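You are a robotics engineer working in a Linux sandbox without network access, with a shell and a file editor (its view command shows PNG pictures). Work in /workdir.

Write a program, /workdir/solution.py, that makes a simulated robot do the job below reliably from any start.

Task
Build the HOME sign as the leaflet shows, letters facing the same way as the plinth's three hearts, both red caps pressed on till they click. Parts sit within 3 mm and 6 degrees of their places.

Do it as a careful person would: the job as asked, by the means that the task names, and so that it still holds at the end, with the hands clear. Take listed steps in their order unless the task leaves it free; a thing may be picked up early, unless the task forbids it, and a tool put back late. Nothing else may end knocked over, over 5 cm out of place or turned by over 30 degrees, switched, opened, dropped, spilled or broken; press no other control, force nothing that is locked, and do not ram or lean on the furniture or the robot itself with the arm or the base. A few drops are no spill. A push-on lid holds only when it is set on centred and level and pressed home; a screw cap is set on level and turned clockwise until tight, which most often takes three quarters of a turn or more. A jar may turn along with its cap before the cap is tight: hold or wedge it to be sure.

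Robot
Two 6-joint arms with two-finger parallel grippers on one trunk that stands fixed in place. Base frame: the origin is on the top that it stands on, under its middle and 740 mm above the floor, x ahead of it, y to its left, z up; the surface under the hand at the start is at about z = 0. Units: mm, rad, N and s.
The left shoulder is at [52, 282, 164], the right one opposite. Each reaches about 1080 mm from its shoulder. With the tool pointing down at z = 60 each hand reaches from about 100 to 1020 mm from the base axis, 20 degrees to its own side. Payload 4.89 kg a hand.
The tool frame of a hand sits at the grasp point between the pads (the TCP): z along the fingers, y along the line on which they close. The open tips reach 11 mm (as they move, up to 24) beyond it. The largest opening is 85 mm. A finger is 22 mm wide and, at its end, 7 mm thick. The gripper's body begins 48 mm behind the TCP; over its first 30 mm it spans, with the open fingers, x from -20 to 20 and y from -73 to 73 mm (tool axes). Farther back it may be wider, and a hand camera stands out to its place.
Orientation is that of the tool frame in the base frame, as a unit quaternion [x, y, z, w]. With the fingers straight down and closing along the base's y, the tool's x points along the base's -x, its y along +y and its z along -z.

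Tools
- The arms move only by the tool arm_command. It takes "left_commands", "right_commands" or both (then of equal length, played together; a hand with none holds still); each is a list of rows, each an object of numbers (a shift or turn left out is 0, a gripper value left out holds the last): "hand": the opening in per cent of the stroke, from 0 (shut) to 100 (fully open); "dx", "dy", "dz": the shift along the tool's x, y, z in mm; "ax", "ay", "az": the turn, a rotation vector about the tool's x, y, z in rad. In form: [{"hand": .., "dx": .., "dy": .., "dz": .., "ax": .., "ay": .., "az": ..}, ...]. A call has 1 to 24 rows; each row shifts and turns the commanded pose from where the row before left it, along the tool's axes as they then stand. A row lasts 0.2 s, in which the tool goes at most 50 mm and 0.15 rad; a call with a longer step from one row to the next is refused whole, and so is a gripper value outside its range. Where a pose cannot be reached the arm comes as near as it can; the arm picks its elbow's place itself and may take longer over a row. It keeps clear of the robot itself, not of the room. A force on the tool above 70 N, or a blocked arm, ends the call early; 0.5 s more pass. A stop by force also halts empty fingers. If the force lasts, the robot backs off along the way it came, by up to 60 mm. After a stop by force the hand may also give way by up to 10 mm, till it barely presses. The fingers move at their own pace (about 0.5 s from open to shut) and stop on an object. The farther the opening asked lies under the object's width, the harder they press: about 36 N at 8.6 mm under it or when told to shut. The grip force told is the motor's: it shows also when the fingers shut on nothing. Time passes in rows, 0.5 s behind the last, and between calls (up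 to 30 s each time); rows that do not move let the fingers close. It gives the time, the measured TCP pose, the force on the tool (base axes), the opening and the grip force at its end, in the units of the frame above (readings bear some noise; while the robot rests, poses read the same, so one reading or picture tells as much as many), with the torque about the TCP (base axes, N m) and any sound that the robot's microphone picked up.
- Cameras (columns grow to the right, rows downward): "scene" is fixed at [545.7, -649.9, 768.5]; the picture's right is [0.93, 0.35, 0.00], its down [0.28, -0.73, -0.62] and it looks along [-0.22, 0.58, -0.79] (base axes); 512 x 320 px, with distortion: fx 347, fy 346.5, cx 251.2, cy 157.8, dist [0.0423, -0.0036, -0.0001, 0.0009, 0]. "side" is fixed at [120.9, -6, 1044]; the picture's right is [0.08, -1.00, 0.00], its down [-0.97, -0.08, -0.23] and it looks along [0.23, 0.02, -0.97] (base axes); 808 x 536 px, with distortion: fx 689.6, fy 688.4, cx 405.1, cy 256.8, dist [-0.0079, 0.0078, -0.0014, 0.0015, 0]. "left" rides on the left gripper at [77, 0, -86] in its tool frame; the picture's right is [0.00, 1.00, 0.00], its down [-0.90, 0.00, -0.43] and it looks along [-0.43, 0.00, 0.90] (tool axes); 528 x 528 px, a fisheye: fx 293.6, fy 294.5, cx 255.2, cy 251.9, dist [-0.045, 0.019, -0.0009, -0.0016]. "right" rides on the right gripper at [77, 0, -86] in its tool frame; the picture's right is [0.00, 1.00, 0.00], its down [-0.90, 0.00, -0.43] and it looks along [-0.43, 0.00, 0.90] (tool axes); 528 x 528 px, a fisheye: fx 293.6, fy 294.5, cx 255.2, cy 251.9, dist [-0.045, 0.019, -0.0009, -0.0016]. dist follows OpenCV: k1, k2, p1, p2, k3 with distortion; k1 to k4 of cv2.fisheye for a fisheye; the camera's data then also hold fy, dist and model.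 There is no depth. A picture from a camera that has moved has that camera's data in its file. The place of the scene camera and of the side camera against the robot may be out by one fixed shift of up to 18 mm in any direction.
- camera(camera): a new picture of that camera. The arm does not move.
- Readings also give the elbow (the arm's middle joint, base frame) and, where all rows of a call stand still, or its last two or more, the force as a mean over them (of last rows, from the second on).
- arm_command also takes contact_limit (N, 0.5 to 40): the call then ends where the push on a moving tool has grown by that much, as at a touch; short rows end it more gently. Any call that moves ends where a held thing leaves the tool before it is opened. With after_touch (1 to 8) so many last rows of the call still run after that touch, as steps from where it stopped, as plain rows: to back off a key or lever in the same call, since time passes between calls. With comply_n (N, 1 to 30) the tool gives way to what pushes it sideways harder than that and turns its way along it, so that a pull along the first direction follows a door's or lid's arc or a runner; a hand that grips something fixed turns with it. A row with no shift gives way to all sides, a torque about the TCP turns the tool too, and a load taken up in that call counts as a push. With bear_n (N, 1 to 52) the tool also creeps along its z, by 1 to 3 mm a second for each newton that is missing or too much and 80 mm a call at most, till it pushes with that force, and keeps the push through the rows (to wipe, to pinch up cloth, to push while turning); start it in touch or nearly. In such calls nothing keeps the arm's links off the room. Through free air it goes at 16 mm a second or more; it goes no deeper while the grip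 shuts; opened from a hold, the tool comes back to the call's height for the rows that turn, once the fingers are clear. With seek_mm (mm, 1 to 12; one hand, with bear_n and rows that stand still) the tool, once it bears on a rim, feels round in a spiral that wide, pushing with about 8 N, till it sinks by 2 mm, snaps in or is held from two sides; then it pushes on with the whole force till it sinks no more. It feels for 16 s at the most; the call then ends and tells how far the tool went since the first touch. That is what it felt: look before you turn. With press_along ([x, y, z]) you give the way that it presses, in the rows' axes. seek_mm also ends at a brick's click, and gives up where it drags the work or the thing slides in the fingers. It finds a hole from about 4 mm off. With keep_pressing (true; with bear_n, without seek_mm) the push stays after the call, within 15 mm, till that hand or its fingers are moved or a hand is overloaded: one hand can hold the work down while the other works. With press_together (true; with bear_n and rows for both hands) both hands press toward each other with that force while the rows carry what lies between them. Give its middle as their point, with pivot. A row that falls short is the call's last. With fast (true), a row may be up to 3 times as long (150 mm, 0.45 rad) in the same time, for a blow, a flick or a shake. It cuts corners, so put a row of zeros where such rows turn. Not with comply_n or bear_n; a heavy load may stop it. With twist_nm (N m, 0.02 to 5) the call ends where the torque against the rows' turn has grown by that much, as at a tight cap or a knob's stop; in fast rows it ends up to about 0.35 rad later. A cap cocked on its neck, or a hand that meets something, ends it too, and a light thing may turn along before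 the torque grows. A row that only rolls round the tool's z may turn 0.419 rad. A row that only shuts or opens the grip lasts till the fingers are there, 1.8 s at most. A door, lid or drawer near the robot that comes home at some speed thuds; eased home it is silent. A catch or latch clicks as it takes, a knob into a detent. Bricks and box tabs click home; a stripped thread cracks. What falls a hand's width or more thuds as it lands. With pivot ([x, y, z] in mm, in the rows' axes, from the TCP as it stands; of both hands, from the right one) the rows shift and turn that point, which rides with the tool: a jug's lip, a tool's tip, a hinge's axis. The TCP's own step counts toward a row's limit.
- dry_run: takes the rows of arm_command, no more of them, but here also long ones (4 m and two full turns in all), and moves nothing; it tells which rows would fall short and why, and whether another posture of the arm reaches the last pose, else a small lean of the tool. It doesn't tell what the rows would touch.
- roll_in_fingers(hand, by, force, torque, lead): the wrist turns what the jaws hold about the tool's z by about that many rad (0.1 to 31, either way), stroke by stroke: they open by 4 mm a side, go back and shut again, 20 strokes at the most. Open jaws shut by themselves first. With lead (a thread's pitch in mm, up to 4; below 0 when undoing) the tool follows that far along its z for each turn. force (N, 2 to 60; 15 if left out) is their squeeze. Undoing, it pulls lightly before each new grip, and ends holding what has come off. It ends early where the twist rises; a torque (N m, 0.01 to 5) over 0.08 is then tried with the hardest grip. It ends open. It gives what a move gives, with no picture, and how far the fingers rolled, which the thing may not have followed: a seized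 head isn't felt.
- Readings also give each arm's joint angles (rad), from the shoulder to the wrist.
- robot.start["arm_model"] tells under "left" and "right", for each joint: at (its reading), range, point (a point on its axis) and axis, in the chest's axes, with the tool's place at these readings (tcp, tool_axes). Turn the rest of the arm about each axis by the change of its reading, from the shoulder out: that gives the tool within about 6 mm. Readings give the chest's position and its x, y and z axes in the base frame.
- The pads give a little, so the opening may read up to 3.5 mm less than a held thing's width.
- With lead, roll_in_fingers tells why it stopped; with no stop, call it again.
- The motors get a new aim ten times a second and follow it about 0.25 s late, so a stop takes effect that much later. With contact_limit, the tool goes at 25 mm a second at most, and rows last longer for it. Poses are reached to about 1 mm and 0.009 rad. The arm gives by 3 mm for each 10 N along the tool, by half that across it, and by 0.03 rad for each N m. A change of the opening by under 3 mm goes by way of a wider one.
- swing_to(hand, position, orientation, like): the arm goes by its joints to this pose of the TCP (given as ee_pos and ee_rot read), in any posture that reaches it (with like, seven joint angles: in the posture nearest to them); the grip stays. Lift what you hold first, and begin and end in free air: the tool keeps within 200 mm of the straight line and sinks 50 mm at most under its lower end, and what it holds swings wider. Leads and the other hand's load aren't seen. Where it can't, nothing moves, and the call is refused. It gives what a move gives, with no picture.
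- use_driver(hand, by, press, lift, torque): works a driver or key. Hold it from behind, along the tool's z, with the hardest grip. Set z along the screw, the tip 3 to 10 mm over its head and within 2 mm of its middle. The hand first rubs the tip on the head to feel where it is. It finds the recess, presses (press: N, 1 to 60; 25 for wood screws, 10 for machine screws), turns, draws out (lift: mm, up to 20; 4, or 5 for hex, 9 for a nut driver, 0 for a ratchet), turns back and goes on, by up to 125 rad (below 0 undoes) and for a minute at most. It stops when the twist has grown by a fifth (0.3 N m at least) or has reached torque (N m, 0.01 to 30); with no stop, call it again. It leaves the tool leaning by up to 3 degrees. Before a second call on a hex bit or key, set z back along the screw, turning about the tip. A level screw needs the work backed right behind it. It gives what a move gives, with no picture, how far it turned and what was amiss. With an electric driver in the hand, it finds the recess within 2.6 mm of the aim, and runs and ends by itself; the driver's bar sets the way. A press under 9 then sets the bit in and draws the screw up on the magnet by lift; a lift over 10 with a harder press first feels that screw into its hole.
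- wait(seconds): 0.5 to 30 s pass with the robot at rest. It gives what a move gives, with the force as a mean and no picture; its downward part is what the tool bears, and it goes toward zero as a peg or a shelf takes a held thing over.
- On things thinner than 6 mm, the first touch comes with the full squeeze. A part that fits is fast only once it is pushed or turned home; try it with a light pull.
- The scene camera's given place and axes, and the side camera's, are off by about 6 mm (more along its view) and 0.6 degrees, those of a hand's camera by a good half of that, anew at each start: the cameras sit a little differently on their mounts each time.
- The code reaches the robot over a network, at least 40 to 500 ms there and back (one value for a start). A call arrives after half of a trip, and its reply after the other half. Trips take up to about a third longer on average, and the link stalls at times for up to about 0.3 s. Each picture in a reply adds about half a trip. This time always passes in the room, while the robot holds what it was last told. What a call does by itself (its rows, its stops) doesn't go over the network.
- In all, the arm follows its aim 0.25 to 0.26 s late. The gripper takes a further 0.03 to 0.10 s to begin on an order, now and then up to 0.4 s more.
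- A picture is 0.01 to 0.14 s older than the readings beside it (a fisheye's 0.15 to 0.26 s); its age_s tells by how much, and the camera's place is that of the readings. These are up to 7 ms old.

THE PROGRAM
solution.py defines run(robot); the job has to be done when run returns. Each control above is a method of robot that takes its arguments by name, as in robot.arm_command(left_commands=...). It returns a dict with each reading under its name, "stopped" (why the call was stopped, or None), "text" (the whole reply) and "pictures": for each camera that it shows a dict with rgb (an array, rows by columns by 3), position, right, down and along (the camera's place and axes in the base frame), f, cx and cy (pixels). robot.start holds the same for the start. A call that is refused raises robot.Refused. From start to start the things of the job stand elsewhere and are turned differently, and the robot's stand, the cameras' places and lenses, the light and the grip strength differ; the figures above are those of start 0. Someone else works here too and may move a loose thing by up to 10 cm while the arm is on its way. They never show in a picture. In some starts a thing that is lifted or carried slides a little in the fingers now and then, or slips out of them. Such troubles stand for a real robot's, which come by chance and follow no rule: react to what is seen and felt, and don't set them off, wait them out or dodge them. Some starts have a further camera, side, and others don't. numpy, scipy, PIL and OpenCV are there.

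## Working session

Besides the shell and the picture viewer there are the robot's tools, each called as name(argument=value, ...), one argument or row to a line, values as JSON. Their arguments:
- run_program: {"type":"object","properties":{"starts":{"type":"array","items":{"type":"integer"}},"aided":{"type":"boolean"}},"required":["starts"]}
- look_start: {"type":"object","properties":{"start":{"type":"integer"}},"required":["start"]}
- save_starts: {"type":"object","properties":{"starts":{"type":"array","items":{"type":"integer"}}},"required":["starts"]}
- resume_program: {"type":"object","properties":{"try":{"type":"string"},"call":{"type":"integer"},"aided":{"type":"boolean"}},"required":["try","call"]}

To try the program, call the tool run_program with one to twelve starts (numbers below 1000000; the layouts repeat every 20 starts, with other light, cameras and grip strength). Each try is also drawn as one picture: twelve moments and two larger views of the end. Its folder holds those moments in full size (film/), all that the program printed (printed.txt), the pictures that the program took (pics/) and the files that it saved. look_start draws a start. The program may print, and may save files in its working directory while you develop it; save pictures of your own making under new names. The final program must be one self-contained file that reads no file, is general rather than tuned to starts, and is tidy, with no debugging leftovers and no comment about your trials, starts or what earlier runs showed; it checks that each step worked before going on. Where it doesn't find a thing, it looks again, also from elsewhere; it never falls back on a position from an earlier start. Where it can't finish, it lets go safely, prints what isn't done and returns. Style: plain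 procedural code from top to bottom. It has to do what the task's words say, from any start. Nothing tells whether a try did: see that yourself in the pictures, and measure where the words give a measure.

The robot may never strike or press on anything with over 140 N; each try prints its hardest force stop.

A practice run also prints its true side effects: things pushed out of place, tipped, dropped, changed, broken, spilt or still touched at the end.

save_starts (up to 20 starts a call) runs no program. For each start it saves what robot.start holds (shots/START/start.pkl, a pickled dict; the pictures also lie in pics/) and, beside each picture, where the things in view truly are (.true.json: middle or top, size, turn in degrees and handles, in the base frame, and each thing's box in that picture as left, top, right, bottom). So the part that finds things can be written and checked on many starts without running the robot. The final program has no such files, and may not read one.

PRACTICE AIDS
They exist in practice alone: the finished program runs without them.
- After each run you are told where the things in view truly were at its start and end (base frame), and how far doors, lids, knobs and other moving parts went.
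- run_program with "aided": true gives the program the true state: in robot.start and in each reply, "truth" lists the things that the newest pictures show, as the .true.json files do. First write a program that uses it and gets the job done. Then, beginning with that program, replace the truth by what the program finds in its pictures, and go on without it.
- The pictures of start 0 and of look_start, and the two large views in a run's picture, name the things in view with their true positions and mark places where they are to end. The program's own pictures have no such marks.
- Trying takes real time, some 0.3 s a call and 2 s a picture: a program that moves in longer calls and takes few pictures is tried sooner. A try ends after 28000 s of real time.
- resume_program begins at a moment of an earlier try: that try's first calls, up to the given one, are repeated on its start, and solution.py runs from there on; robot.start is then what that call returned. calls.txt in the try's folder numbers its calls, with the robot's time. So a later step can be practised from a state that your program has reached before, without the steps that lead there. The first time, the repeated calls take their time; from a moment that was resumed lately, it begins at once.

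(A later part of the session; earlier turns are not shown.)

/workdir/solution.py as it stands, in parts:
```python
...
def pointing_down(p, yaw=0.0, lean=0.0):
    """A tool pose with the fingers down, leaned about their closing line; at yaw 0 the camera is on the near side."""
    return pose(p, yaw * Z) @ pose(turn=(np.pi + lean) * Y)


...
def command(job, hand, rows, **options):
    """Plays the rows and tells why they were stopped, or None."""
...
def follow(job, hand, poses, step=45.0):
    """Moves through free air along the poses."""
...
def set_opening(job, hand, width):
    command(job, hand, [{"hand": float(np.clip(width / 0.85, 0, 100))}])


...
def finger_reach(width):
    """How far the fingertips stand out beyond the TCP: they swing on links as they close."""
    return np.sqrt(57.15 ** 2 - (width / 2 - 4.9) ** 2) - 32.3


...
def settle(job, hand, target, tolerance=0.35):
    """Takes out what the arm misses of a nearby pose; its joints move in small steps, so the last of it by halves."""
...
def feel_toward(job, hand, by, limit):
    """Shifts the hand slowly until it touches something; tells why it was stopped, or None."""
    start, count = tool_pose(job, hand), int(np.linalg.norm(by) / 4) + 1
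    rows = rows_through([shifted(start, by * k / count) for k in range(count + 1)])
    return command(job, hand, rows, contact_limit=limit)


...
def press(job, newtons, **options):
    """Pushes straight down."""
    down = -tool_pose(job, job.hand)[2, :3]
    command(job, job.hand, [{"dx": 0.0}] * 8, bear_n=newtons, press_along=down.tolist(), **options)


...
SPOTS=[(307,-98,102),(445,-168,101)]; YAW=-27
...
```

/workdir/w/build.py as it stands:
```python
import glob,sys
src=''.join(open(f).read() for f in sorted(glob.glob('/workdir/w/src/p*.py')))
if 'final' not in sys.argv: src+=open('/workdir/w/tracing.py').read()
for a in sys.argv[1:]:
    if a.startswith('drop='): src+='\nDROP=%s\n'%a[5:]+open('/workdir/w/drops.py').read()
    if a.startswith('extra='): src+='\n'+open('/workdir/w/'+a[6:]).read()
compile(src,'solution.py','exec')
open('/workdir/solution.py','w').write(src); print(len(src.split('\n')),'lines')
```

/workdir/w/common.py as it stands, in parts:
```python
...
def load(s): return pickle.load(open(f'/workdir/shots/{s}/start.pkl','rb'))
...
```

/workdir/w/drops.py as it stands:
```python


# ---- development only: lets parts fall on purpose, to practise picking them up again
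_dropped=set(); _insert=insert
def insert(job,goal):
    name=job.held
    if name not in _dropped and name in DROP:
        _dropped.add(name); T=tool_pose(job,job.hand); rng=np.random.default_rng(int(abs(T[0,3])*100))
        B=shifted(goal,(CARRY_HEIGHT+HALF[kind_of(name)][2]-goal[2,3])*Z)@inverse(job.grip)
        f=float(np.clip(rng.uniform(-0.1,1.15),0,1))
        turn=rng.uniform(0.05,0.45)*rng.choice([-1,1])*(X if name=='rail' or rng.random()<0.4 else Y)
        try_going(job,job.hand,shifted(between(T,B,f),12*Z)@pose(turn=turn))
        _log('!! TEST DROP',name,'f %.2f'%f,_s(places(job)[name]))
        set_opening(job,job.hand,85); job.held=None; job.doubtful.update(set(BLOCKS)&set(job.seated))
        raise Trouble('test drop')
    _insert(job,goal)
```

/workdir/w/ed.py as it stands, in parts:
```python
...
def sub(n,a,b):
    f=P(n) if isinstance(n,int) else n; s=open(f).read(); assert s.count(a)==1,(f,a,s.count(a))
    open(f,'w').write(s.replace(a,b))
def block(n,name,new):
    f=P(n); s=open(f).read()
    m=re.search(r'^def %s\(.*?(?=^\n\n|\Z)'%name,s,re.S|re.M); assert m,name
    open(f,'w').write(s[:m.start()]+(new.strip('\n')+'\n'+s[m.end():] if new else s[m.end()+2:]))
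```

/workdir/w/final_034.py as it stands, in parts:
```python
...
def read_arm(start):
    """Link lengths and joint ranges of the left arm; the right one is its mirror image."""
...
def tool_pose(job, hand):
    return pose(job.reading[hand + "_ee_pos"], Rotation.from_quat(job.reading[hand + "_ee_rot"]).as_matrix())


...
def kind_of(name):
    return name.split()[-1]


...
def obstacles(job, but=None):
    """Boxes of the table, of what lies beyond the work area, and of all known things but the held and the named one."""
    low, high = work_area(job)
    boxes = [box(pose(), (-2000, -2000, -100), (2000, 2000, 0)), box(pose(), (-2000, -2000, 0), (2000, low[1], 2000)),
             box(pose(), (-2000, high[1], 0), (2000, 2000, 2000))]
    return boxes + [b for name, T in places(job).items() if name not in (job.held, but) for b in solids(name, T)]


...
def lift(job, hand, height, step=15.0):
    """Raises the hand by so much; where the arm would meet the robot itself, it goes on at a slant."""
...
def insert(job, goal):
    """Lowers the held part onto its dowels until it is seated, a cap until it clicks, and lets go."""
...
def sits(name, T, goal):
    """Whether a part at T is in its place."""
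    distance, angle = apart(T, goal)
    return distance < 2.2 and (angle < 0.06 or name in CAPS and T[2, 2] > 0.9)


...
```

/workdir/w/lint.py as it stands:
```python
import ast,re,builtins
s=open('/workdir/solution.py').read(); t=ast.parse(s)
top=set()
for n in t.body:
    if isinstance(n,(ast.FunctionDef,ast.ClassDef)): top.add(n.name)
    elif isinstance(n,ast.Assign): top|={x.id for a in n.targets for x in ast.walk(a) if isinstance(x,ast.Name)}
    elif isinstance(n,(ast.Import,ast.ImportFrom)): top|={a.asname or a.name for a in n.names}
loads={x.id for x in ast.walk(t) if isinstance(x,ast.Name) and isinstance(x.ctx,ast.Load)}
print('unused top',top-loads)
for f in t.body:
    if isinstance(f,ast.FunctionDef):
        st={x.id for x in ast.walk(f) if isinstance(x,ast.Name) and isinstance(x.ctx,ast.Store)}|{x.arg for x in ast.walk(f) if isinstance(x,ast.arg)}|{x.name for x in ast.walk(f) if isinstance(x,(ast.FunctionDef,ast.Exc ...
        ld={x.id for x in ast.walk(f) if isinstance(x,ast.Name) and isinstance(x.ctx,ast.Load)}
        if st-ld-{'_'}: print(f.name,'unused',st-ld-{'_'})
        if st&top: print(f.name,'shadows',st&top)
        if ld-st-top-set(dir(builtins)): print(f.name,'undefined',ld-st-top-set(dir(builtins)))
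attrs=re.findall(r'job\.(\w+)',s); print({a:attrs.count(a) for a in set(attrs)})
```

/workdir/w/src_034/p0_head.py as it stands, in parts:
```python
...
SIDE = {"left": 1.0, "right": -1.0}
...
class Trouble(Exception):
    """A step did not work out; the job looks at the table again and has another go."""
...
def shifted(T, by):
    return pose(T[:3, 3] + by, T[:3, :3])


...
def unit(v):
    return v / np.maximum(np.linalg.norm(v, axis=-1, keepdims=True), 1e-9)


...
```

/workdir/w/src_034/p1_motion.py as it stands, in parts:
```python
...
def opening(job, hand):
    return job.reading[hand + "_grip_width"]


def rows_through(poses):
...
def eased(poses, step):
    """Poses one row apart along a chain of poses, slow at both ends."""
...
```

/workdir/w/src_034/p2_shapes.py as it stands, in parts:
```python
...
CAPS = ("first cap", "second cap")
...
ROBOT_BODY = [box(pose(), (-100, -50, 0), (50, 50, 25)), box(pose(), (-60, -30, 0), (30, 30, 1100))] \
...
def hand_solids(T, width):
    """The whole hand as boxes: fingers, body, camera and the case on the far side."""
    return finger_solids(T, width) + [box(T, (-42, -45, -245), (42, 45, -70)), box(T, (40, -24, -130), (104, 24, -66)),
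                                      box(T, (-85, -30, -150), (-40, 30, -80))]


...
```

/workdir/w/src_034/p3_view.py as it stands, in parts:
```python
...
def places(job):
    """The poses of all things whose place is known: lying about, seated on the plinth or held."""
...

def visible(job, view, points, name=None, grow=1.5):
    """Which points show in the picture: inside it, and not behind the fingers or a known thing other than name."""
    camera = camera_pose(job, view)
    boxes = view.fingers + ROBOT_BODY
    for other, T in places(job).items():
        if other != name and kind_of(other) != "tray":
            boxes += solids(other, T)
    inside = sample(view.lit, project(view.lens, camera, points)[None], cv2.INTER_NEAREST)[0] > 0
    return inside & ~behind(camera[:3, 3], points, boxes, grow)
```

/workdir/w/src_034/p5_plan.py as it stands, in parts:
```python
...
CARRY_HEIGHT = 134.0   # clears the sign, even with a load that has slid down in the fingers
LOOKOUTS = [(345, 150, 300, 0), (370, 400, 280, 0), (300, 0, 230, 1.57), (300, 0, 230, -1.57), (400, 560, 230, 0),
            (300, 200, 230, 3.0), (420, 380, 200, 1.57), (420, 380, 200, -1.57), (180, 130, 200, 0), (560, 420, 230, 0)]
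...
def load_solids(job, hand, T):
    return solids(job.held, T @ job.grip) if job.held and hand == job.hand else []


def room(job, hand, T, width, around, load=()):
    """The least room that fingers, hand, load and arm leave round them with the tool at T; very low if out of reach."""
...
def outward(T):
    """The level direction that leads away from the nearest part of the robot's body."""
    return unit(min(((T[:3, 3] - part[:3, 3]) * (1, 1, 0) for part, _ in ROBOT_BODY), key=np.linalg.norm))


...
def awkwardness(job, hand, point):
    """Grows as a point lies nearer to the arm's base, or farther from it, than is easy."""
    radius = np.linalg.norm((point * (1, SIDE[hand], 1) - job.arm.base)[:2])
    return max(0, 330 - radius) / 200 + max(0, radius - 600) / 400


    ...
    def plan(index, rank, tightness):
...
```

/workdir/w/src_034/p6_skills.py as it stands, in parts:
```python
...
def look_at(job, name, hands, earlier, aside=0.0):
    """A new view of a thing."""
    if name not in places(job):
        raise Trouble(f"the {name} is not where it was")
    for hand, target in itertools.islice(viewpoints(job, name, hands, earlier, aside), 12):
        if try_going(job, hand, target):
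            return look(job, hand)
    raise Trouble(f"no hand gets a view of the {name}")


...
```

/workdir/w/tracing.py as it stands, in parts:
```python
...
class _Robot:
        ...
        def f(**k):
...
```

resume_program(
  try="034_start233",
  call=486,
)

```text
start 233: the program ran to its end; ended at 838 s after 38 calls; force stops 0; side effects: none; picture: runs/036_start233/film.png
truly, at the start (base frame, mm): sign plinth middle [376.0, -133.0, 50.0], turned 153.0 degrees; black letter block middle [455.0, 245.0, 27.0], turned 174.0 degrees; white letter block middle [383.0, 226.0, 27.0], turned 90.0 degrees; blue letter block middle [257.0, 112.0, 27.0], turned -19.0 degrees; purple letter block middle [286.0, 224.0, 27.0], turned 169.0 degrees; sign rail middle [411.0, -365.0, 18.0], turned -143.0 degrees; red dowel cap middle [209.0, -134.0, 10.0], turned 136.0 degrees; red dowel cap middle [179.0, -399.0, 10.0], turned 7.0 degrees; sign leaflet middle [638.0, -105.0, 133.0], turned -90.0 degrees; letter tray middle [339.0, 235.0, 8.0], turned -78.0 degrees; rail tray middle [359.0, -393.0, 8.0], turned -92.0 degrees
truly, at the end (base frame, mm): sign plinth middle [376.0, -133.0, 50.0], turned 153.0 degrees; black letter block middle [445.0, -168.0, 56.0], turned 153.0 degrees; white letter block middle [399.0, -145.0, 56.0], turned 153.0 degrees; blue letter block middle [353.0, -122.0, 56.0], turned 153.0 degrees; purple letter block middle [306.0, -97.0, 56.0], turned 153.0 degrees; sign rail middle [377.0, -134.0, 84.0], turned 153.0 degrees; red dowel cap middle [306.0, -97.0, 102.0], turned 134.0 degrees; red dowel cap middle [445.0, -168.0, 102.0], turned -64.0 degrees; sign leaflet middle [638.0, -105.0, 133.0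], turned -90.0 degrees; rail tray middle [359.0, -393.0, 8.0], turned -92.0 degrees
gripped 119.2 [0.1 0.7 0.4] 22.3  pop 
pull 1 121.3 [ 0.1 -0.5 -0.4] 22.3  
pull 2 125.5 [ 0.6 -0.8  0. ] 22.3  
pull 3 131.5 [ 0.3 -0.2  0.5] 22.3  
pull 4 139.8 [-0.3  0.5  0. ] 22.3  
pull 6 151.8 [ 0.7 -0.3  0.3] 22.3  
touch 134.9 [-1.   0.5  0.4] 0.1  stopped in row 4 (right hand): the force on the tool changed
press 15 134.5 [-4.1 -2.9 15.8] 0.1  
press 30 134.3 [-8.3 -2.4 31.1] 0.1  
press 50 134.2 [-9.5 -3.3 48. ] 0.1  
up 175.0 [-0.1 -0.3  0. ] 0.1  
gripped 118.5 [ 0.3 -0.5  0.4] 21.3  
pull 1 118.6 [-0.4 -0.5  0.3] 21.3  
pull 2 123.5 [ 0.5 -0.1  1.3] 21.3  pop
```

```bash
cd /workdir; cat > w/pull_test.py <<'EOF'

def say(job, tag):
    r = job.reading
    print(tag, np.round(r["right_ee_pos"], 1), np.round(r["right_contact_force"], 1), round(r["right_grip_width"], 1), r["text"].partition("heard:")[2].partition("\n")[0], (r["stopped"] or "")[:60])

def run(robot):
    job = SimpleNamespace(robot=robot, reading=robot.wait(seconds=0.5), hand="right", clicked=False, held=None)
    for hard, (x, y, z) in zip((True,), SPOTS):
        yaw = np.radians(YAW)
        over = pointing_down((x, y, 200), yaw)
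        follow(job, "right", [over])
        set_opening(job, "right", 0)
        top = pointing_down((x, y, z + 10.5 + finger_reach(0) + 8), yaw)
        follow(job, "right", [top]); settle(job, "right", top)
        feel_toward(job, "right", -14 * Z, 6); say(job, "touch")
        for n in (15, 30, 50):
            press(job, n); say(job, f"press {n}")
        command(job, "right", [{"dz": -10}] * 6); say(job, "up")
        follow(job, "right", [over])
EOF
cat w/final_034.py > solution.py; echo "SPOTS=[(306.5,-97.5,102),(445,-168,101)]; YAW=-27" >> solution.py; cat w/pull_test.py >> solution.py
```

```text
(no output)
```

resume_program(
  try="034_start233",
  call=486,
)

```text
start 233: the program ran to its end; ended at 795 s after 11 calls; force stops 0; side effects: none; picture: runs/037_start233/film.png
truly, at the start (base frame, mm): sign plinth middle [376.0, -133.0, 50.0], turned 153.0 degrees; black letter block middle [455.0, 245.0, 27.0], turned 174.0 degrees; white letter block middle [383.0, 226.0, 27.0], turned 90.0 degrees; blue letter block middle [257.0, 112.0, 27.0], turned -19.0 degrees; purple letter block middle [286.0, 224.0, 27.0], turned 169.0 degrees; sign rail middle [411.0, -365.0, 18.0], turned -143.0 degrees; red dowel cap middle [209.0, -134.0, 10.0], turned 136.0 degrees; red dowel cap middle [179.0, -399.0, 10.0], turned 7.0 degrees; sign leaflet middle [638.0, -105.0, 133.0], turned -90.0 degrees; letter tray middle [339.0, 235.0, 8.0], turned -78.0 degrees; rail tray middle [359.0, -393.0, 8.0], turned -92.0 degrees
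truly, at the end (base frame, mm): sign plinth middle [376.0, -133.0, 50.0], turned 153.0 degrees; black letter block middle [445.0, -168.0, 56.0], turned 153.0 degrees; white letter block middle [399.0, -145.0, 56.0], turned 153.0 degrees; blue letter block middle [353.0, -122.0, 56.0], turned 153.0 degrees; purple letter block middle [307.0, -97.0, 56.0], turned 153.0 degrees; sign rail middle [377.0, -133.0, 84.0], turned 153.0 degrees; red dowel cap middle [307.0, -98.0, 102.0], turned 135.0 degrees; red dowel cap middle [446.0, -168.0, 101.0], turned -67.0 degrees; sign leaflet middle [638.0, -105.0, 133.0], turned -90.0 degrees; rail tray middle [359.0, -393.0, 8.0], turned -92.0 degrees; letter tray middle [339.0, 235.0, 8.0], turned -78.0 degrees
touch [306.6 -97.  136.1] [0.  0.3 0.5] 0.0  stopped in row 4 (right hand): the force on the tool changed
press 15 [306.6 -96.8 135.7] [-3.5 -3.  16.4] 0.0  
press 30 [306.7 -96.7 135.6] [-5.8 -4.2 28.5] 0.0  
press 50 [306.6 -96.6 135.4] [-11.8  -4.2  50.6] 0.0  
up [306.9 -97.1 176.3] [ 0.3 -0.2  0.2] 0.0
```

```bash
cd /workdir; cp w/final_034.py solution.py; ls runs/034_start232/pics | wc -l; ls runs/034_start232/film; cat w/brief.sh; cat w/tracing.py | head -80
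```

```text
198
00_0s.png
01_32s.png
02_67s.png
03_100s.png
04_141s.png
05_199s.png
06_279s.png
07_389s.png
08_537s.png
09_632s.png
10_738s.png
11_838s.png
#!/bin/bash
# brief.sh RUN_startN [from-pattern] : short view of a dev log
f=/workdir/runs/$1/log.txt; n=$(grep -n "${2:-first_look}" $f | head -1 | cut -d: -f1)
echo "== $1  dry-short: $(grep -c 'dry:' $f)  $(tail -1 $f)"
tail -n +$n $f | grep "> pick\|TROUBLE\|heard: pop\|TEST\|out of reach" | sed 's/  */ /g; s/; the commanded.*//' | cut -c1-150 | uniq -c | head -${3:-25}


# ---- development tracing
import pickle, time, traceback, functools
np.set_printoptions(suppress=True, linewidth=250, precision=2)
_D = SimpleNamespace(log=None, depth=0, job=None, shots=[], truth={}, calls=0, t0=time.time())
_NAMES={'sign plinth':'plinth','black letter block':'H block','white letter block':'heart block','blue letter block':'M block','purple letter block':'E block','sign rail':'rail'}
def _log(*a):
    print('  '*_D.depth+' '.join(str(x) for x in a), file=_D.log, flush=True)
def _s(x):
    if isinstance(x,np.ndarray) and x.shape==(4,4):
        return 'T(%.1f %.1f %.1f|y%.1f t%.1f)'%(*x[:3,3],np.degrees(np.arctan2(x[1,0],x[0,0])),np.degrees(np.arccos(min(1,abs(x[2,2])))))
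    if isinstance(x,SimpleNamespace):
        if hasattr(x,'rgb'): return 'view%d'%x.n
        if hasattr(x,'gap'): return 'plan(%s %s w%.0f gap%d grip%s)'%(x.hand,_s(x.tool),x.width,x.gap,x.grip[:3,3])
        return '' if hasattr(x,'robot') else str({k:round(float(v),2) for k,v in vars(x).items()})
    if isinstance(x,(list,tuple)): return '['+','.join(_s(y) for y in x[:6])+']'
    if isinstance(x,(float,np.floating)): return '%.2f'%x
    return str(x)
def _wrap(name,after=None,quiet=False):
    f=globals()[name]
    @functools.wraps(f)
    def g(*a,**k):
        if a and hasattr(a[0],'robot'): _D.job=a[0]
        if not quiet: name=='survey' and not set(a[1])&set(missing(a[0])) or _log('>',name,*[_s(x) for x in a],k or '','@%d'%_D.calls)
        _D.depth+=1
        try: r=f(*a,**k)
        except Trouble as e:
            if not hasattr(e,'logged'): _log('!! TROUBLE',e); e.logged=1
            raise
        finally: _D.depth-=1
        if after: after(r,*a,**k)
        return r
    globals()[name]=g
def _err(name,T):
    c=[t for t in _D.truth.values() if _NAMES.get(t['name'])==name or ('cap' in name and 'cap' in t['name'])]
    if not c: return ''
    t=min(c,key=lambda t:np.linalg.norm(T[:3,3]-t['centre']))
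    return 'err %s yaw %.1f (true tilt %s)'%(T[:3,3]-t['centre']+(31*Z if name=='plinth' else 0),(np.degrees(np.arctan2(T[1,0],T[0,0]))-t['yaw']+180)%360-180,t['tilt'])
class _Robot:
    def __init__(s,r): s.r=r; s.start=r.start; s.Refused=r.Refused
    def __getattr__(s,n):
        def f(**k):
            r=getattr(s.r,n)(**k); _D.calls+=1
            for t in (r.get('truth') or []) if n=='camera' else []:
                _D.truth[t['name']+(str(sum(x['name']==t['name'] for x in r['truth'][:r['truth'].index(t)])) if 'cap' in t['name'] else '')]=t
            if n=='dry_run' and 'short' in r['text']: _log('   dry:',r['text'].partition('(row')[2][:60])
            if n=='arm_command':
                h='left' if 'left_commands' in k else 'right'; o={a:b for a,b in k.items() if 'commands' not in a and 'along' not in a and b!=12}
                snd=[l for l in r['text'].split('\n') if not l.startswith(('left','right','chest','time','stopped in','truth','head pan')) and l.strip()]
                if o or r['stopped'] or snd or 'hand' in k[h+'_commands'][0]:
                    _log('   cmd',h,len(k[h+'_commands']),o,'stop:',(r['stopped'] or '').replace('the force on the tool changed by as much as was asked','TOUCH').split('; the comm')[0],'pos',np.array(r[h+'_ee_pos']),'F',np.array(r[h+'_contact_force']),'w',r[h+'_grip_width'],'t',r['time_s'],*snd)
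            return r
        return f
def _after_picture(v,job,hand):
    v.n=len(_D.shots); _D.shots.append(dict(h=hand,pic=v.lens,T=tool_pose(job,hand),w=opening(job,hand),things=dict(job.things),seated=dict(job.seated),held=job.held,grip=job.grip,mount=dict(job.mount),white=dict(job.white),truth=list(_D.truth.values())))
    _log(' picture',v.n,hand,_s(tool_pose(job,hand)))
_take_stock=take_stock
def take_stock(job,view):
    old=dict(job.things); _take_stock(job,view)
    for n in sorted(set(old)|set(job.things)):
        if n not in job.things: _log('  stock: LOST',n,_s(old[n]))
        elif n not in old or apart(old[n],job.things[n])[0]>6: _log('  stock:',n,'from '+_s(old[n]) if n in old else 'new',_s(job.things[n]),_err(n,job.things[n]))
_settle=settle
def settle(job,hand,target,*a):
    n=_D.calls; e0=tool_pose(job,hand)[:3,3]-target[:3,3]; _settle(job,hand,target,*a); T=tool_pose(job,hand)
    _log(' settle',*a,'calls',_D.calls-n,'from',e0,'to',T[:3,3]-target[:3,3],'mrad',1000*rotation_vector(T[:3,:3]@target[:3,:3].T))
for _n in ('first_look','survey','fetch','pick','put_down','insert','line_up','let_go','recover','lift','park','check_seat','press_cap','square_up','proofread'):
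    if _n in globals(): _wrap(_n)
_wrap('picture',_after_picture,True)
_wrap('calibrate',lambda r,job,h:_log(' mount',job.mount[h][:3,3],1000*rotation_vector(job.mount[h][:3,:3]),[round(float(evidence(job,'plinth',job.things['plinth'],v).edges),2) for v in r]))
_wrap('study',lambda r,job,n,*a:_log(' studied',n,_s(job.things[n]),_err(n,job.things[n]),[round(float(evidence(job,n,job.things[n],v).edges),2) for v in r]))
_wrap('read_faces',lambda r,*a:_log(' faces',_s(r)),True)
_wrap('measure_grip',lambda r,job,v:_log(' grip',job.grip[:3,3],'tilt(y) %.1f'%np.degrees(np.arcsin(job.grip[0,2])),_s(evidence(job,job.held,places(job)[job.held],v)),'plinth',_s(job.things.get('plinth')),_s(evidence(job,'plinth',job.things['plinth'],v))),True)
_wrap('height_over',lambda r,*a:_log(' height over %.2f'%r),True)
_sits=sits
def sits(name,T,goal):
    r=_sits(name,T,goal); D=inverse(goal)@T
    if np.linalg.norm(D[:3,3])<8 and name not in CAPS or r and name in CAPS and abs(D[1,0])<0.13: _log('  sits',name,r,D[:3,3],'deg',np.degrees(rotation_vector(D[:3,:3])),_s(evidence(_D.job,name,T,_D.job.views[_D.job.hand])))
    return r
```

View /workdir/runs/034_start232/film.png

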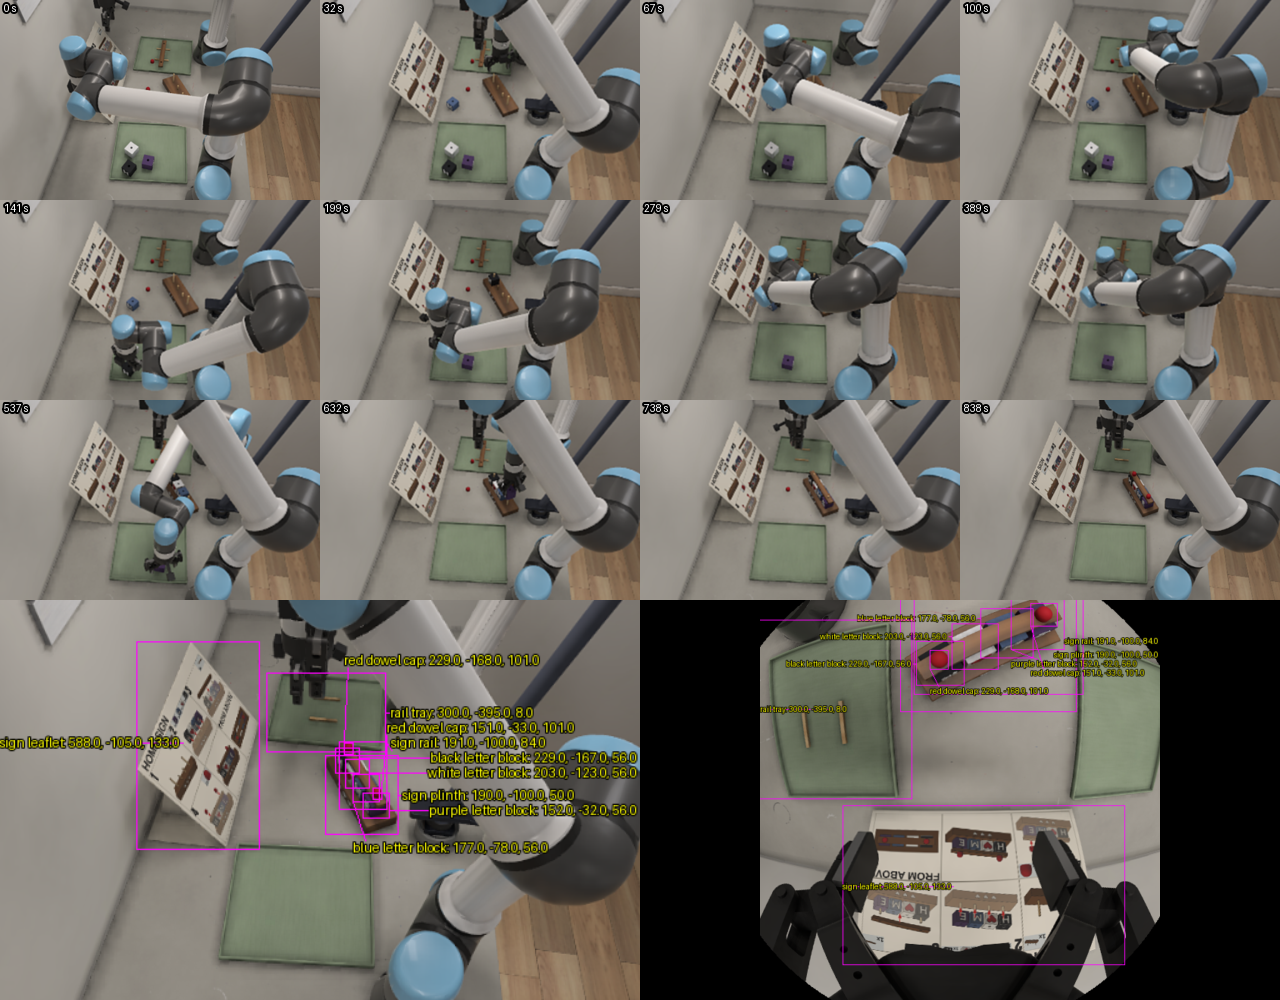

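```bash
cd /workdir; python3 w/build.py
```

```text
1837 lines
```

run_program(
  starts=[232,235],
  aided=true,
)

```text
start 232: the program ran to its end; ended at 629 s after 449 calls; force stops 0; side effects: none; picture: runs/038_start232/film.png
truly, at the start (base frame, mm): sign plinth middle [191.0, -100.0, 50.0], turned 121.0 degrees; black letter block middle [372.0, 323.0, 27.0], turned 153.0 degrees; white letter block middle [377.0, 240.0, 27.0], turned 60.0 degrees; blue letter block middle [416.0, -10.0, 22.0], turned 145.0 degrees; purple letter block middle [299.0, 288.0, 27.0], turned -96.0 degrees; sign rail middle [310.0, -395.0, 19.0], turned -90.0 degrees; red dowel cap middle [361.0, -328.0, 15.0], turned 165.0 degrees; red dowel cap middle [357.0, -125.0, 10.0], turned -51.0 degrees; sign leaflet middle [588.0, -105.0, 133.0], turned -90.0 degrees; letter tray middle [298.0, 223.0, 8.0], turned -86.0 degrees; rail tray middle [300.0, -395.0, 8.0], turned -90.0 degrees
truly, at the end (base frame, mm): sign plinth middle [190.0, -100.0, 50.0], turned 121.0 degrees; black letter block middle [230.0, -168.0, 56.0], turned 121.0 degrees; white letter block middle [204.0, -123.0, 56.0], turned 121.0 degrees; blue letter block middle [178.0, -78.0, 56.0], turned 121.0 degrees; purple letter block middle [151.0, -34.0, 56.0], turned 121.0 degrees; sign rail middle [191.0, -100.0, 84.0], turned -59.0 degrees; red dowel cap middle [151.0, -33.0, 101.0], turned 162.0 degrees; red dowel cap middle [230.0, -167.0, 101.0], turned -43.0 degrees; sign leaflet middle [588.0, -105.0, 133.0], turned -90.0 degrees; rail tray middle [300.0, -395.0, 8.0], turned -90.0 degrees
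the sign is built

start 235: the program ran to its end; ended at 597 s after 428 calls; force stops 0; side effects: none; picture: runs/038_start235/film.png
truly, at the start (base frame, mm): sign plinth middle [432.0, -4.0, 50.0], turned 114.0 degrees; black letter block middle [275.0, 124.0, 22.0], turned 146.0 degrees; white letter block middle [282.0, 337.0, 27.0], turned 86.0 degrees; blue letter block middle [157.0, 14.0, 22.0], turned 174.0 degrees; purple letter block middle [456.0, 433.0, 27.0], turned -171.0 degrees; sign rail middle [190.0, -84.0, 6.0], turned 22.0 degrees; red dowel cap middle [225.0, -247.0, 15.0], turned 29.0 degrees; red dowel cap middle [230.0, 64.0, 10.0], turned -79.0 degrees; sign leaflet middle [642.0, -7.0, 133.0], turned -89.0 degrees; letter tray middle [337.0, 325.0, 8.0], turned -85.0 degrees; rail tray middle [350.0, -295.0, 8.0], turned -90.0 degrees
truly, at the end (base frame, mm): sign plinth middle [432.0, -4.0, 50.0], turned 114.0 degrees; black letter block middle [464.0, -75.0, 56.0], turned 114.0 degrees; white letter block middle [443.0, -27.0, 56.0], turned 114.0 degrees; blue letter block middle [422.0, 20.0, 56.0], turned 113.0 degrees; purple letter block middle [401.0, 67.0, 56.0], turned 114.0 degrees; sign rail middle [432.0, -4.0, 84.0], turned -66.0 degrees; red dowel cap middle [463.0, -75.0, 101.0], turned 25.0 degrees; red dowel cap middle [401.0, 67.0, 101.0], turned -78.0 degrees; letter tray middle [337.0, 325.0, 8.0], turned -85.0 degrees; sign leaflet middle [642.0, -7.0, 133.0], turned -89.0 degrees
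the sign is built
```

```bash
cd /workdir; cp w/final_034.py solution.py; cat > w/trail.py <<'EOF'
import sys,glob,json,numpy as np
d='/workdir/runs/'+sys.argv[1]; t0,t1=map(float,sys.argv[2:4])
P=sorted(glob.glob(d+'/pics/*.json')); P=[p for p in P if 'true' not in p and not p.split('/')[-1].startswith('000')]
k=0; out=[]
for l in open(d+'/calls.txt'):
    n,t,_,c=l.split()[:4]; s=f'{n}{c[0]}@{float(t):.0f}' if c!='wait' else ''
    if c=='camera':
        j=json.load(open(P[k])); R=np.column_stack([j['right'],j['down'],j['along']])@np.array([[0, -0.9026, -0.4305], [1, 0, 0], [0, -0.4305, 0.9026]]).T
        p=np.array(j['position'])-R@[77,0,-86]; s=f"| {n} {P[k].split('/')[-1][:-5]} {p.round()} z{R[:,2].round(2)}\n"; k+=1
    if t0<=float(t)<=t1 and s: out.append(s)
print(' '.join(out))
EOF
ls runs/034_start232/pics | head -8; python3 w/trail.py 034_start232 500 680
```

```text
000_left.json
000_left.png
000_right.json
000_right.png
000_scene.json
000_scene.png
000_side.json
000_side.png
351a@500 352a@503 353a@506 354d@506 355a@510 | 357 402_right [209. 293.  86.] z[ 0.  0. -1.]
 358d@511 359a@516 | 361 406_right [264. 256.  85.] z[ 0. -0. -1.]
 362d@518 363a@523 | 365 410_right [273. 319.  84.] z[ 0. -0. -1.]
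 366d@525 367a@531 368a@535 | 370 416_right [233. 327.  87.] z[ 0.  0. -1.]
 371d@538 372a@539 373d@539 374a@543 | 376 422_right [236. 292.  92.] z[ 0.28 -0.03 -0.96]
 377a@546 378a@549 379a@550 380a@551 381a@552 382a@553 383a@554 384a@555 385a@556 386a@558 387a@560 388d@560 389d@560 390a@565 | 392 439_right [199. 218.  97.] z[-0.   -0.78 -0.62]
 393a@568 394a@571 395a@572 396a@575 397a@576 398a@577 399a@578 401a@582 402a@583 403d@583 404a@587 | 406 453_right [ 345. -152.  300.] z[ 0.01 -0.   -1.  ]
 407d@589 408a@592 | 410 457_right [162. 212.  86.] z[-0. -0. -1.]
 411d@594 412a@599 | 414 462_right [216. 172.  85.] z[ 0. -0. -1.]
 415d@601 416a@602 417d@602 418a@606 | 420 468_right [201. 210.  92.] z[-0.    0.01 -1.  ]
 421a@609 422a@610 423a@611 424a@614 425a@615 426a@616 427a@617 428a@620 429d@620 430d@620 431a@626 432a@628 | 434 482_right [152. -34. 171.] z[ 0.01 -0.   -1.  ]
 435a@632 436a@633 | 438 487_right [151. -34. 143.] z[-0.01  0.01 -1.  ]
 439a@635 440a@636 441a@637 442a@642 443a@643 444a@645 445a@646 | 447 496_right [151. -34. 118.] z[-0.01  0.01 -1.  ]
 448d@648 449a@650 | 451 500_right [232.   2. 199.] z[-0. -0. -1.]
 452d@652 453a@655 | 455 504_right [ 312. -395.  126.] z[ 0.  0. -1.]
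 456d@657 457a@661 | 459 508_right [ 304. -397.  132.] z[-0. -0. -1.]
 460d@663 461a@665 462d@665 463a@669 | 465 515_right [ 311. -396.   92.] z[ 0.01 -0.   -1.  ]
 466a@673 467a@674 468a@675 469a@676 470a@677 471a@678 472a@679
```

```bash
cd /workdir; awk '{if($4=="wait" && $2-p>1.9) print $0, $2-p; p=$2}' runs/034_start235/calls.txt; awk '{if(q=="wait" && $4!="camera") print "wait w/o camera before", $0; q=$4}' runs/034_start235/calls.txt
```

```text
169 239.7 s wait 2.1
wait w/o camera before 170 242.1 s arm_command
```

```bash
cd /workdir; python3 w/trail.py 034_start235 205 275; cat > solution.py <<'EOF'
def run(robot):
    print(robot.start["text"][:900])
EOF
```

```text
147a@208 148a@210 149d@211 150a@212 151d@212 152a@216 | 154 183_right [279. 335.  91.] z[-0.01  0.   -1.  ]
 155a@219 156a@220 157a@221 158a@222 159a@224 160a@225 161a@227 162a@229 163d@229 164d@229 165a@232 | 167 198_right [443. -28. 175.] z[ 0.   -0.01 -1.  ]
 168a@238 170a@242 | 172 203_right [441. -25. 190.] z[-0.    0.01 -1.  ]
 173d@244 174d@244 175a@245 | 177 209_right [442. -26. 172.] z[ 0.    0.01 -1.  ]
 178a@250 179a@251 180a@252 181a@253 | 183 215_right [443. -28. 111.] z[-0.02  0.04 -1.  ]
 184a@255 185a@256 186a@257 187a@258 188a@261 189a@262 190a@264 191a@265 | 193 226_right [443. -29. 121.] z[-0.01  0.02 -1.  ]
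 194d@266 195a@269 | 197 230_right [170. -23.  81.] z[ 0.  0. -1.]
 198d@271
```

resume_program(
  try="034_start235",
  call=168,
)

```text
start 235: the program ran to its end; ended at 238 s after 0 calls; force stops 0; side effects: hs o is still touched; picture: runs/039_start235/film.png
truly, at the start (base frame, mm): sign plinth middle [432.0, -4.0, 50.0], turned 114.0 degrees; black letter block middle [275.0, 124.0, 22.0], turned 146.0 degrees; white letter block middle [282.0, 337.0, 27.0], turned 86.0 degrees; blue letter block middle [157.0, 14.0, 22.0], turned 174.0 degrees; purple letter block middle [456.0, 433.0, 27.0], turned -171.0 degrees; sign rail middle [190.0, -84.0, 6.0], turned 22.0 degrees; red dowel cap middle [225.0, -247.0, 15.0], turned 29.0 degrees; red dowel cap middle [230.0, 64.0, 10.0], turned -79.0 degrees; sign leaflet middle [642.0, -7.0, 133.0], turned -89.0 degrees; letter tray middle [337.0, 325.0, 8.0], turned -85.0 degrees; rail tray middle [350.0, -295.0, 8.0], turned -90.0 degrees
truly, at the end (base frame, mm): sign plinth middle [432.0, -4.0, 50.0], turned 114.0 degrees; black letter block middle [463.0, -76.0, 56.0], turned 114.0 degrees; white letter block middle [442.0, -25.0, 86.0], turned 114.0 degrees; blue letter block middle [157.0, 14.0, 22.0], turned 174.0 degrees; purple letter block middle [456.0, 433.0, 27.0], turned -171.0 degrees; sign rail middle [190.0, -84.0, 6.0], turned 22.0 degrees; red dowel cap middle [225.0, -247.0, 15.0], turned 29.0 degrees; red dowel cap middle [230.0, 64.0, 10.0], turned -79.0 degrees; sign leaflet middle [642.0, -7.0, 133.0], turned -89.0 degrees; rail tray middle [350.0, -295.0, 8.0], turned -90.0 degrees; letter tray middle [337.0, 325.0, 8.0], turned -85.0 degrees
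time_s: 237.6
left_ee_pos: [271.9, 173.9, 610.0]
left_ee_rot: [0.0, 1.0, 0.0, -0.001]
left_contact_force: [0.4, 0.5, 0.5]
left_ft_torque: [0.02, 0.02, 0.0]
left_grip_width: 85.1
left_gripper_force: 0.1
left_joint angles: [0.435, -0.204, 0.0, 1.007, 0.801, 1.571, 0.435]
left_elbow: [-19.5, 449.8, 579.1]
right_ee_pos: [442.5, -25.3, 105.9]
right_ee_rot: [0.837, -0.547, -0.002, -0.002]
right_contact_force: [-0.5, 1.1, -0.2]
right_ft_torque: [-0.02, 0.01, 0.01]
right_grip_width: 44.2
right_gripper_force: 36.5
right_joint angles: [0.553, 0.267, 0.0, 1.918, 2.187, 1.566, -1.431]
right_elbow: [152.6, -354.3, 575.0]
right joints allow a turn about the tool's z of: [4.363, -1.571]
chest position: [0.1, 0.0, 164.1]
chest axes: [[1.0, 0.0, 0.0], [0.0, 1.0, 0.0], [0.0, 0.0, 1.0]]
stopped in row 9 (right hand): the force on the tool changed by as much as was asked; the commanded pose now lies on the
```

```bash
cd /workdir; cat w/ed.py | head -20; grep -n "outward\|is not where it was\|sound != " w/src/*.py | cut -c1-170; tail -c 120 w/src/p1*.py | cat -A | tail -4; head -4 w/src/p2*.py | cat -A; ls w/src
```

```text
import re,glob
def P(n): return glob.glob('/workdir/w/src/p%d_*.py'%n)[0]
def sub(n,a,b):
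    f=P(n) if isinstance(n,int) else n; s=open(f).read(); assert s.count(a)==1,(f,a,s.count(a))
    open(f,'w').write(s.replace(a,b))
def block(n,name,new):
    f=P(n); s=open(f).read()
    m=re.search(r'^def %s\(.*?(?=^\n\n|\Z)'%name,s,re.S|re.M); assert m,name
    open(f,'w').write(s[:m.start()]+(new.strip('\n')+'\n'+s[m.end():] if new else s[m.end()+2:]))
w/src/p1_motion.py:101:            job.clicked = sound != "pop"   # a cap pops as it comes loose again
w/src/p5_plan.py:83:def outward(T):
w/src/p5_plan.py:93:        poses = eased([start, shifted(start, (top - start[2, 3]) * (Z + slope * outward(start)))], step)
w/src/p6_skills.py:20:        raise Trouble(f"the {name} is not where it was")
w/src/p7_run.py:32:            nearer = shifted(plan.tool, -4 * outward(plan.tool))   # the arm should not be at its very limit
r back out of the other arm's way."""$
    return forward(arm, hand, np.array([0.44, -0.2, 1.0, 0.8, np.pi / 2, 0.44]))$
$
$
# ---------------------------------------------------------------- the kit$
$
BLOCKS = {"H block": -78.0, "heart block": -26.0, "M block": 26.0, "E block": 78.0}   # dowel's x on the plinth$
p0_head.py
p1_motion.py
p2_shapes.py
p3_view.py
p4_find.py
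p5_plan.py
p6_skills.py
p7_run.py
```

```bash
cd /workdir/w; cat > e40.py <<'EOF'
from ed import *
sub(1,'''            job.clicked = sound != "pop"   # a cap pops as it comes loose again
''','''            job.clicked = sound != "pop"
            if sound == "pop":   # one of the caps has come loose again
                job.doubtful.update(CAPS)
''')
block(5,'outward','''
def leeway(job, hand, T):
    """The level direction in which an arm gets freer: in from its full stretch, or else away from the robot's body."""
    inward = (job.arm.base * (1, SIDE[hand], 1) - T[:3, 3]) * (1, 1, 0)
    away = min(((T[:3, 3] - part[:3, 3]) * (1, 1, 0) for part, _ in ROBOT_BODY), key=np.linalg.norm)
    return unit(inward if np.linalg.norm(inward) > EASY_REACH[1] else away)
''')
sub(5,'slope * outward(start)','slope * leeway(job, hand, start)')
sub(5,'max(0, 330 - radius) / 200 + max(0, radius - 600) / 400','max(0, EASY_REACH[0] - radius) / 200 + max(0, radius - EASY_REACH[1]) / 400')
sub(5,'LOOKOUTS = [','EASY_REACH = (330.0, 600.0)   # from an arm\'s base\nLOOKOUTS = [')
sub(7,'-4 * outward(plan.tool))   # the arm should not be at its very limit','-4 * leeway(job, plan.hand, plan.tool))   # keeps the arm off its very limit')
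sub(6,'''    if name not in places(job):
        raise Trouble(f"the {name} is not where it was")
''','')
sub(3,'''def visible(job''','''def place_of(job, name):
    if name not in places(job):
        raise Trouble(f"the {name} is not where it was")
    return places(job)[name]


def visible(job''')
s=open(P(2)).read(); open(P(2),'w').write(s.rstrip('\n')+'\n\n\n')
s=open(P(3)).read(); open(P(3),'w').write(s.lstrip('\n'))
EOF
python3 e40.py; grep -n 'places(job)\[\|things\["plinth"\]' src/*.py | cut -c1-175
```

```text
src/p3_view.py:99:    return places(job)[name]
src/p5_plan.py:147:    T, kind = places(job)[name], kind_of(name)
src/p5_plan.py:292:    around, plinth = obstacles(job, name), job.things["plinth"]
src/p6_skills.py:65:        if confirmed(job, tried[-1], "plinth", job.things["plinth"]):
src/p6_skills.py:67:            sightings.append(job.things["plinth"][:3, 3])
src/p6_skills.py:73:        guess = pose((*solved[3:], height), levelled(job.things["plinth"])[:3, :3])
src/p6_skills.py:77:            job.things["plinth"] = T
src/p6_skills.py:209:        spots = good_spots(job, hand, name, places(job)[name], up)
src/p6_skills.py:230:    T = fit(job, "plinth", job.things["plinth"], [view], IN_PLACE, (4, 3, 2, 2))
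src/p6_skills.py:233:        job.things["plinth"] = T
src/p6_skills.py:238:    return job.things["plinth"]
src/p6_skills.py:261:    return places(job)[job.held][2, 3] - goal[2, 3]
src/p6_skills.py:273:    seat = inverse(job.things["plinth"]) @ goal
src/p6_skills.py:311:    job.things[name] = job.things["plinth"] @ seat
src/p6_skills.py:325:              if (inverse(job.things["plinth"]) @ tool @ CAMERA_MOUNT)[1, 3] < -130)
src/p6_skills.py:332:        expected = places(job)[name]
src/p6_skills.py:342:    T = places(job)[name]
src/p6_skills.py:356:    settle(job, job.hand, places(job)[name] @ shifted(tool, 8 * Z), 0.6)
src/p7_run.py:47:            if sits(name, T, job.things["plinth"] @ seat):
src/p7_run.py:96:    job.heading = job.things["plinth"][:3, 0]
```

```bash
cd /workdir/w; cat > e41.py <<'EOF'
from ed import *
sub(5,'T, kind = places(job)[name], kind_of(name)','T, kind = place_of(job, name), kind_of(name)')
sub(5,'obstacles(job, name), job.things["plinth"]','obstacles(job, name), place_of(job, "plinth")')
sub(6,'    T = places(job)[name]\n','    T = place_of(job, name)\n')
sub(7,'sits(name, T, job.things["plinth"] @ seat)','sits(name, T, place_of(job, "plinth") @ seat)')
EOF
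python3 e41.py; cd ..; python3 w/build.py final; python3 w/lint.py | head -3; awk 'length>120' solution.py; diff w/final_034.py solution.py; cp solution.py w/final_040.py
cat >> solution.py <<'EOF'

def run(robot):
    import pickle
    job = SimpleNamespace(robot=robot, reading=robot.wait(seconds=0.5), hand="right", clicked=False, held=None, things={}, seated={}, arm=ARM)
    print(tool_pose(job, "right").round(2))
    lift(job, "right", 80)
    print(tool_pose(job, "right")[:3, 3])
EOF
python3 - <<'EOF' >> solution.py
import pickle,glob,sys
sys.path.insert(0,'/workdir/w')
import final_040 as f
a=f.read_arm(pickle.load(open(sorted(glob.glob('/workdir/shots/*/start.pkl'))[0],'rb')))
print('ARM=SimpleNamespace('+','.join(f'{k}=np.array({f.np.array(v).tolist()})' for k,v in vars(a).items())+')')
EOF
tail -1 solution.py | cut -c1-200
```

```text
1752 lines
unused top {'run'}
{'doubtful': 9, 'mount': 7, 'studied': 10, 'arm': 7, 'heading': 2, 'white': 3, 'width': 7, 'calibrated': 6, 'things': 44, 'held': 27, 'proofread': 2, 'reading': 12, 'ups': 2, 'robot': 7, 'grip': 14, 'snapped': 2, 'hand': 45, 'views': 3, 'clicked': 10, 'seated': 16, 'missed': 4, 'chances': 5}
164c164,166
<             job.clicked = sound != "pop"   # a cap pops as it comes loose again
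---
>             job.clicked = sound != "pop"
>             if sound == "pop":   # one of the caps has come loose again
>                 job.doubtful.update(CAPS)
429d430
< 
524a526,531
> def place_of(job, name):
>     if name not in places(job):
>         raise Trouble(f"the {name} is not where it was")
>     return places(job)[name]
> 
> 
848a856
> EASY_REACH = (330.0, 600.0)   # from an arm's base
926,928c934,938
< def outward(T):
<     """The level direction that leads away from the nearest part of the robot's body."""
<     return unit(min(((T[:3, 3] - part[:3, 3]) * (1, 1, 0) for part, _ in ROBOT_BODY), key=np.linalg.norm))
---
> def leeway(job, hand, T):
>     """The level direction in which an arm gets freer: in from its full stretch, or else away from the robot's body."""
>     inward = (job.arm.base * (1, SIDE[hand], 1) - T[:3, 3]) * (1, 1, 0)
>     away = min(((T[:3, 3] - part[:3, 3]) * (1, 1, 0) for part, _ in ROBOT_BODY), key=np.linalg.norm)
>     return unit(inward if np.linalg.norm(inward) > EASY_REACH[1] else away)
936c946
<         poses = eased([start, shifted(start, (top - start[2, 3]) * (Z + slope * outward(start)))], step)
---
>         poses = eased([start, shifted(start, (top - start[2, 3]) * (Z + slope * leeway(job, hand, start)))], step)
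974c984
<     return max(0, 330 - radius) / 200 + max(0, radius - 600) / 400
---
>     return max(0, EASY_REACH[0] - radius) / 200 + max(0, radius - EASY_REACH[1]) / 400
987c997
<     T, kind = places(job)[name], kind_of(name)
---
>     T, kind = place_of(job, name), kind_of(name)
1132c1142
<     around, plinth = obstacles(job, name), job.things["plinth"]
---
>     around, plinth = obstacles(job, name), place_of(job, "plinth")
1200,1201d1209
<     if name not in places(job):
<         raise Trouble(f"the {name} is not where it was")
1525c1533
<     T = places(job)[name]
---
>     T = place_of(job, name)
1611c1619
<             nearer = shifted(plan.tool, -4 * outward(plan.tool))   # the arm should not be at its very limit
---
>             nearer = shifted(plan.tool, -4 * leeway(job, plan.hand, plan.tool))   # keeps the arm off its very limit
1626c1634
<             if sits(name, T, job.things["plinth"] @ seat):
---
>             if sits(name, T, place_of(job, "plinth") @ seat):
ARM=SimpleNamespace(base=np.array([60.1, 420.0, 164.0]),upper=np.array(425.0514603483986),fore=np.array(391.99203983033306),offset=np.array(133.996),wrist=np.array(99.95390000000002),tool=np.array(242
```

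resume_program(
  try="034_start232",
  call=397,
)

```text
start 232: the program crashed; ended at 580 s after 3 calls; force stops 0; side effects: none; picture: runs/040_start232/film.png
truly, at the start (base frame, mm): sign plinth middle [191.0, -100.0, 50.0], turned 121.0 degrees; black letter block middle [372.0, 323.0, 27.0], turned 153.0 degrees; white letter block middle [377.0, 240.0, 27.0], turned 60.0 degrees; blue letter block middle [416.0, -10.0, 22.0], turned 145.0 degrees; purple letter block middle [299.0, 288.0, 27.0], turned -96.0 degrees; sign rail middle [310.0, -395.0, 19.0], turned -90.0 degrees; red dowel cap middle [361.0, -328.0, 15.0], turned 165.0 degrees; red dowel cap middle [357.0, -125.0, 10.0], turned -51.0 degrees; sign leaflet middle [588.0, -105.0, 133.0], turned -90.0 degrees; letter tray middle [298.0, 223.0, 8.0], turned -86.0 degrees; rail tray middle [300.0, -395.0, 8.0], turned -90.0 degrees
truly, at the end (base frame, mm): sign plinth middle [190.0, -100.0, 50.0], turned 120.0 degrees; black letter block middle [229.0, -167.0, 56.0], turned 121.0 degrees; white letter block middle [203.0, -123.0, 56.0], turned 120.0 degrees; blue letter block middle [177.0, -78.0, 56.0], turned 120.0 degrees; purple letter block middle [201.0, 210.0, 27.0], turned 0.0 degrees; sign rail middle [310.0, -395.0, 19.0], turned -90.0 degrees; red dowel cap middle [361.0, -328.0, 15.0], turned 165.0 degrees; red dowel cap middle [357.0, -125.0, 10.0], turned -51.0 degrees; letter tray middle [298.0, 223.0, 8.0], turned -86.0 degrees
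[[ -0.    -1.     0.   201.8 ]
 [ -0.62   0.    -0.78 251.1 ]
 [  0.78  -0.    -0.62 110.8 ]
 [  0.     0.     0.     1.  ]]
Traceback (most recent call last):
  File "solution.py", line 1757, in run
    lift(job, "right", 80)
    ~~~~^^^^^^^^^^^^^^^^^^
  File "solution.py", line 954, in lift
    raise Trouble(f"the {hand} hand has no way up")
<run_path>.Trouble: the right hand has no way up
```

```bash
cd /workdir; tail -9 solution.py > w/lift_test.py; cd w; cat > e42.py <<'EOF'
from ed import *
block(5,'lift','''
def lift(job, hand, height, step=15.0):
    """Raises the hand by so much; where the arm cannot go straight up, it goes on at a slant."""
    top, width, around = tool_pose(job, hand)[2, 3] + height, opening(job, hand), obstacles(job)
    for slope in (0, 0, 0.5, 1, 1.5):
        start = tool_pose(job, hand)
        poses = eased([start, shifted(start, (top - start[2, 3]) * (Z + slope * leeway(job, hand, start)))], step)
        swept = [b for T in poses[1:] for b in hand_solids(T, width) + load_solids(job, hand, T)]
        if slope and room(job, hand, poses[-1], width, around, swept) < 0:
            continue
        if command(job, hand, rows_through(poses) + [{"dx": 0.0}]):
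            raise Trouble(f"the {hand} hand was stopped: {job.reading['stopped']}")
        if tool_pose(job, hand)[2, 3] > top - 12:
            return
    raise Trouble(f"the {hand} hand has no way up")
''')
EOF
python3 e42.py; cd ..; python3 w/build.py final; cp solution.py w/final_040.py; cat w/lift_test.py >> solution.py; tail -10 solution.py | cut -c1-100
```

```text
1752 lines
    print(f"not done: {', '.join(undone)} not in place" if undone else "the sign is built")
    print(f"not done: {', '.join(undone)} not in place" if undone else "the sign is built")

def run(robot):
    import pickle
    job = SimpleNamespace(robot=robot, reading=robot.wait(seconds=0.5), hand="right", clicked=False,
    print(tool_pose(job, "right").round(2))
    lift(job, "right", 80)
    print(tool_pose(job, "right")[:3, 3])
ARM=SimpleNamespace(base=np.array([60.1, 420.0, 164.0]),upper=np.array(425.0514603483986),fore=np.ar
```

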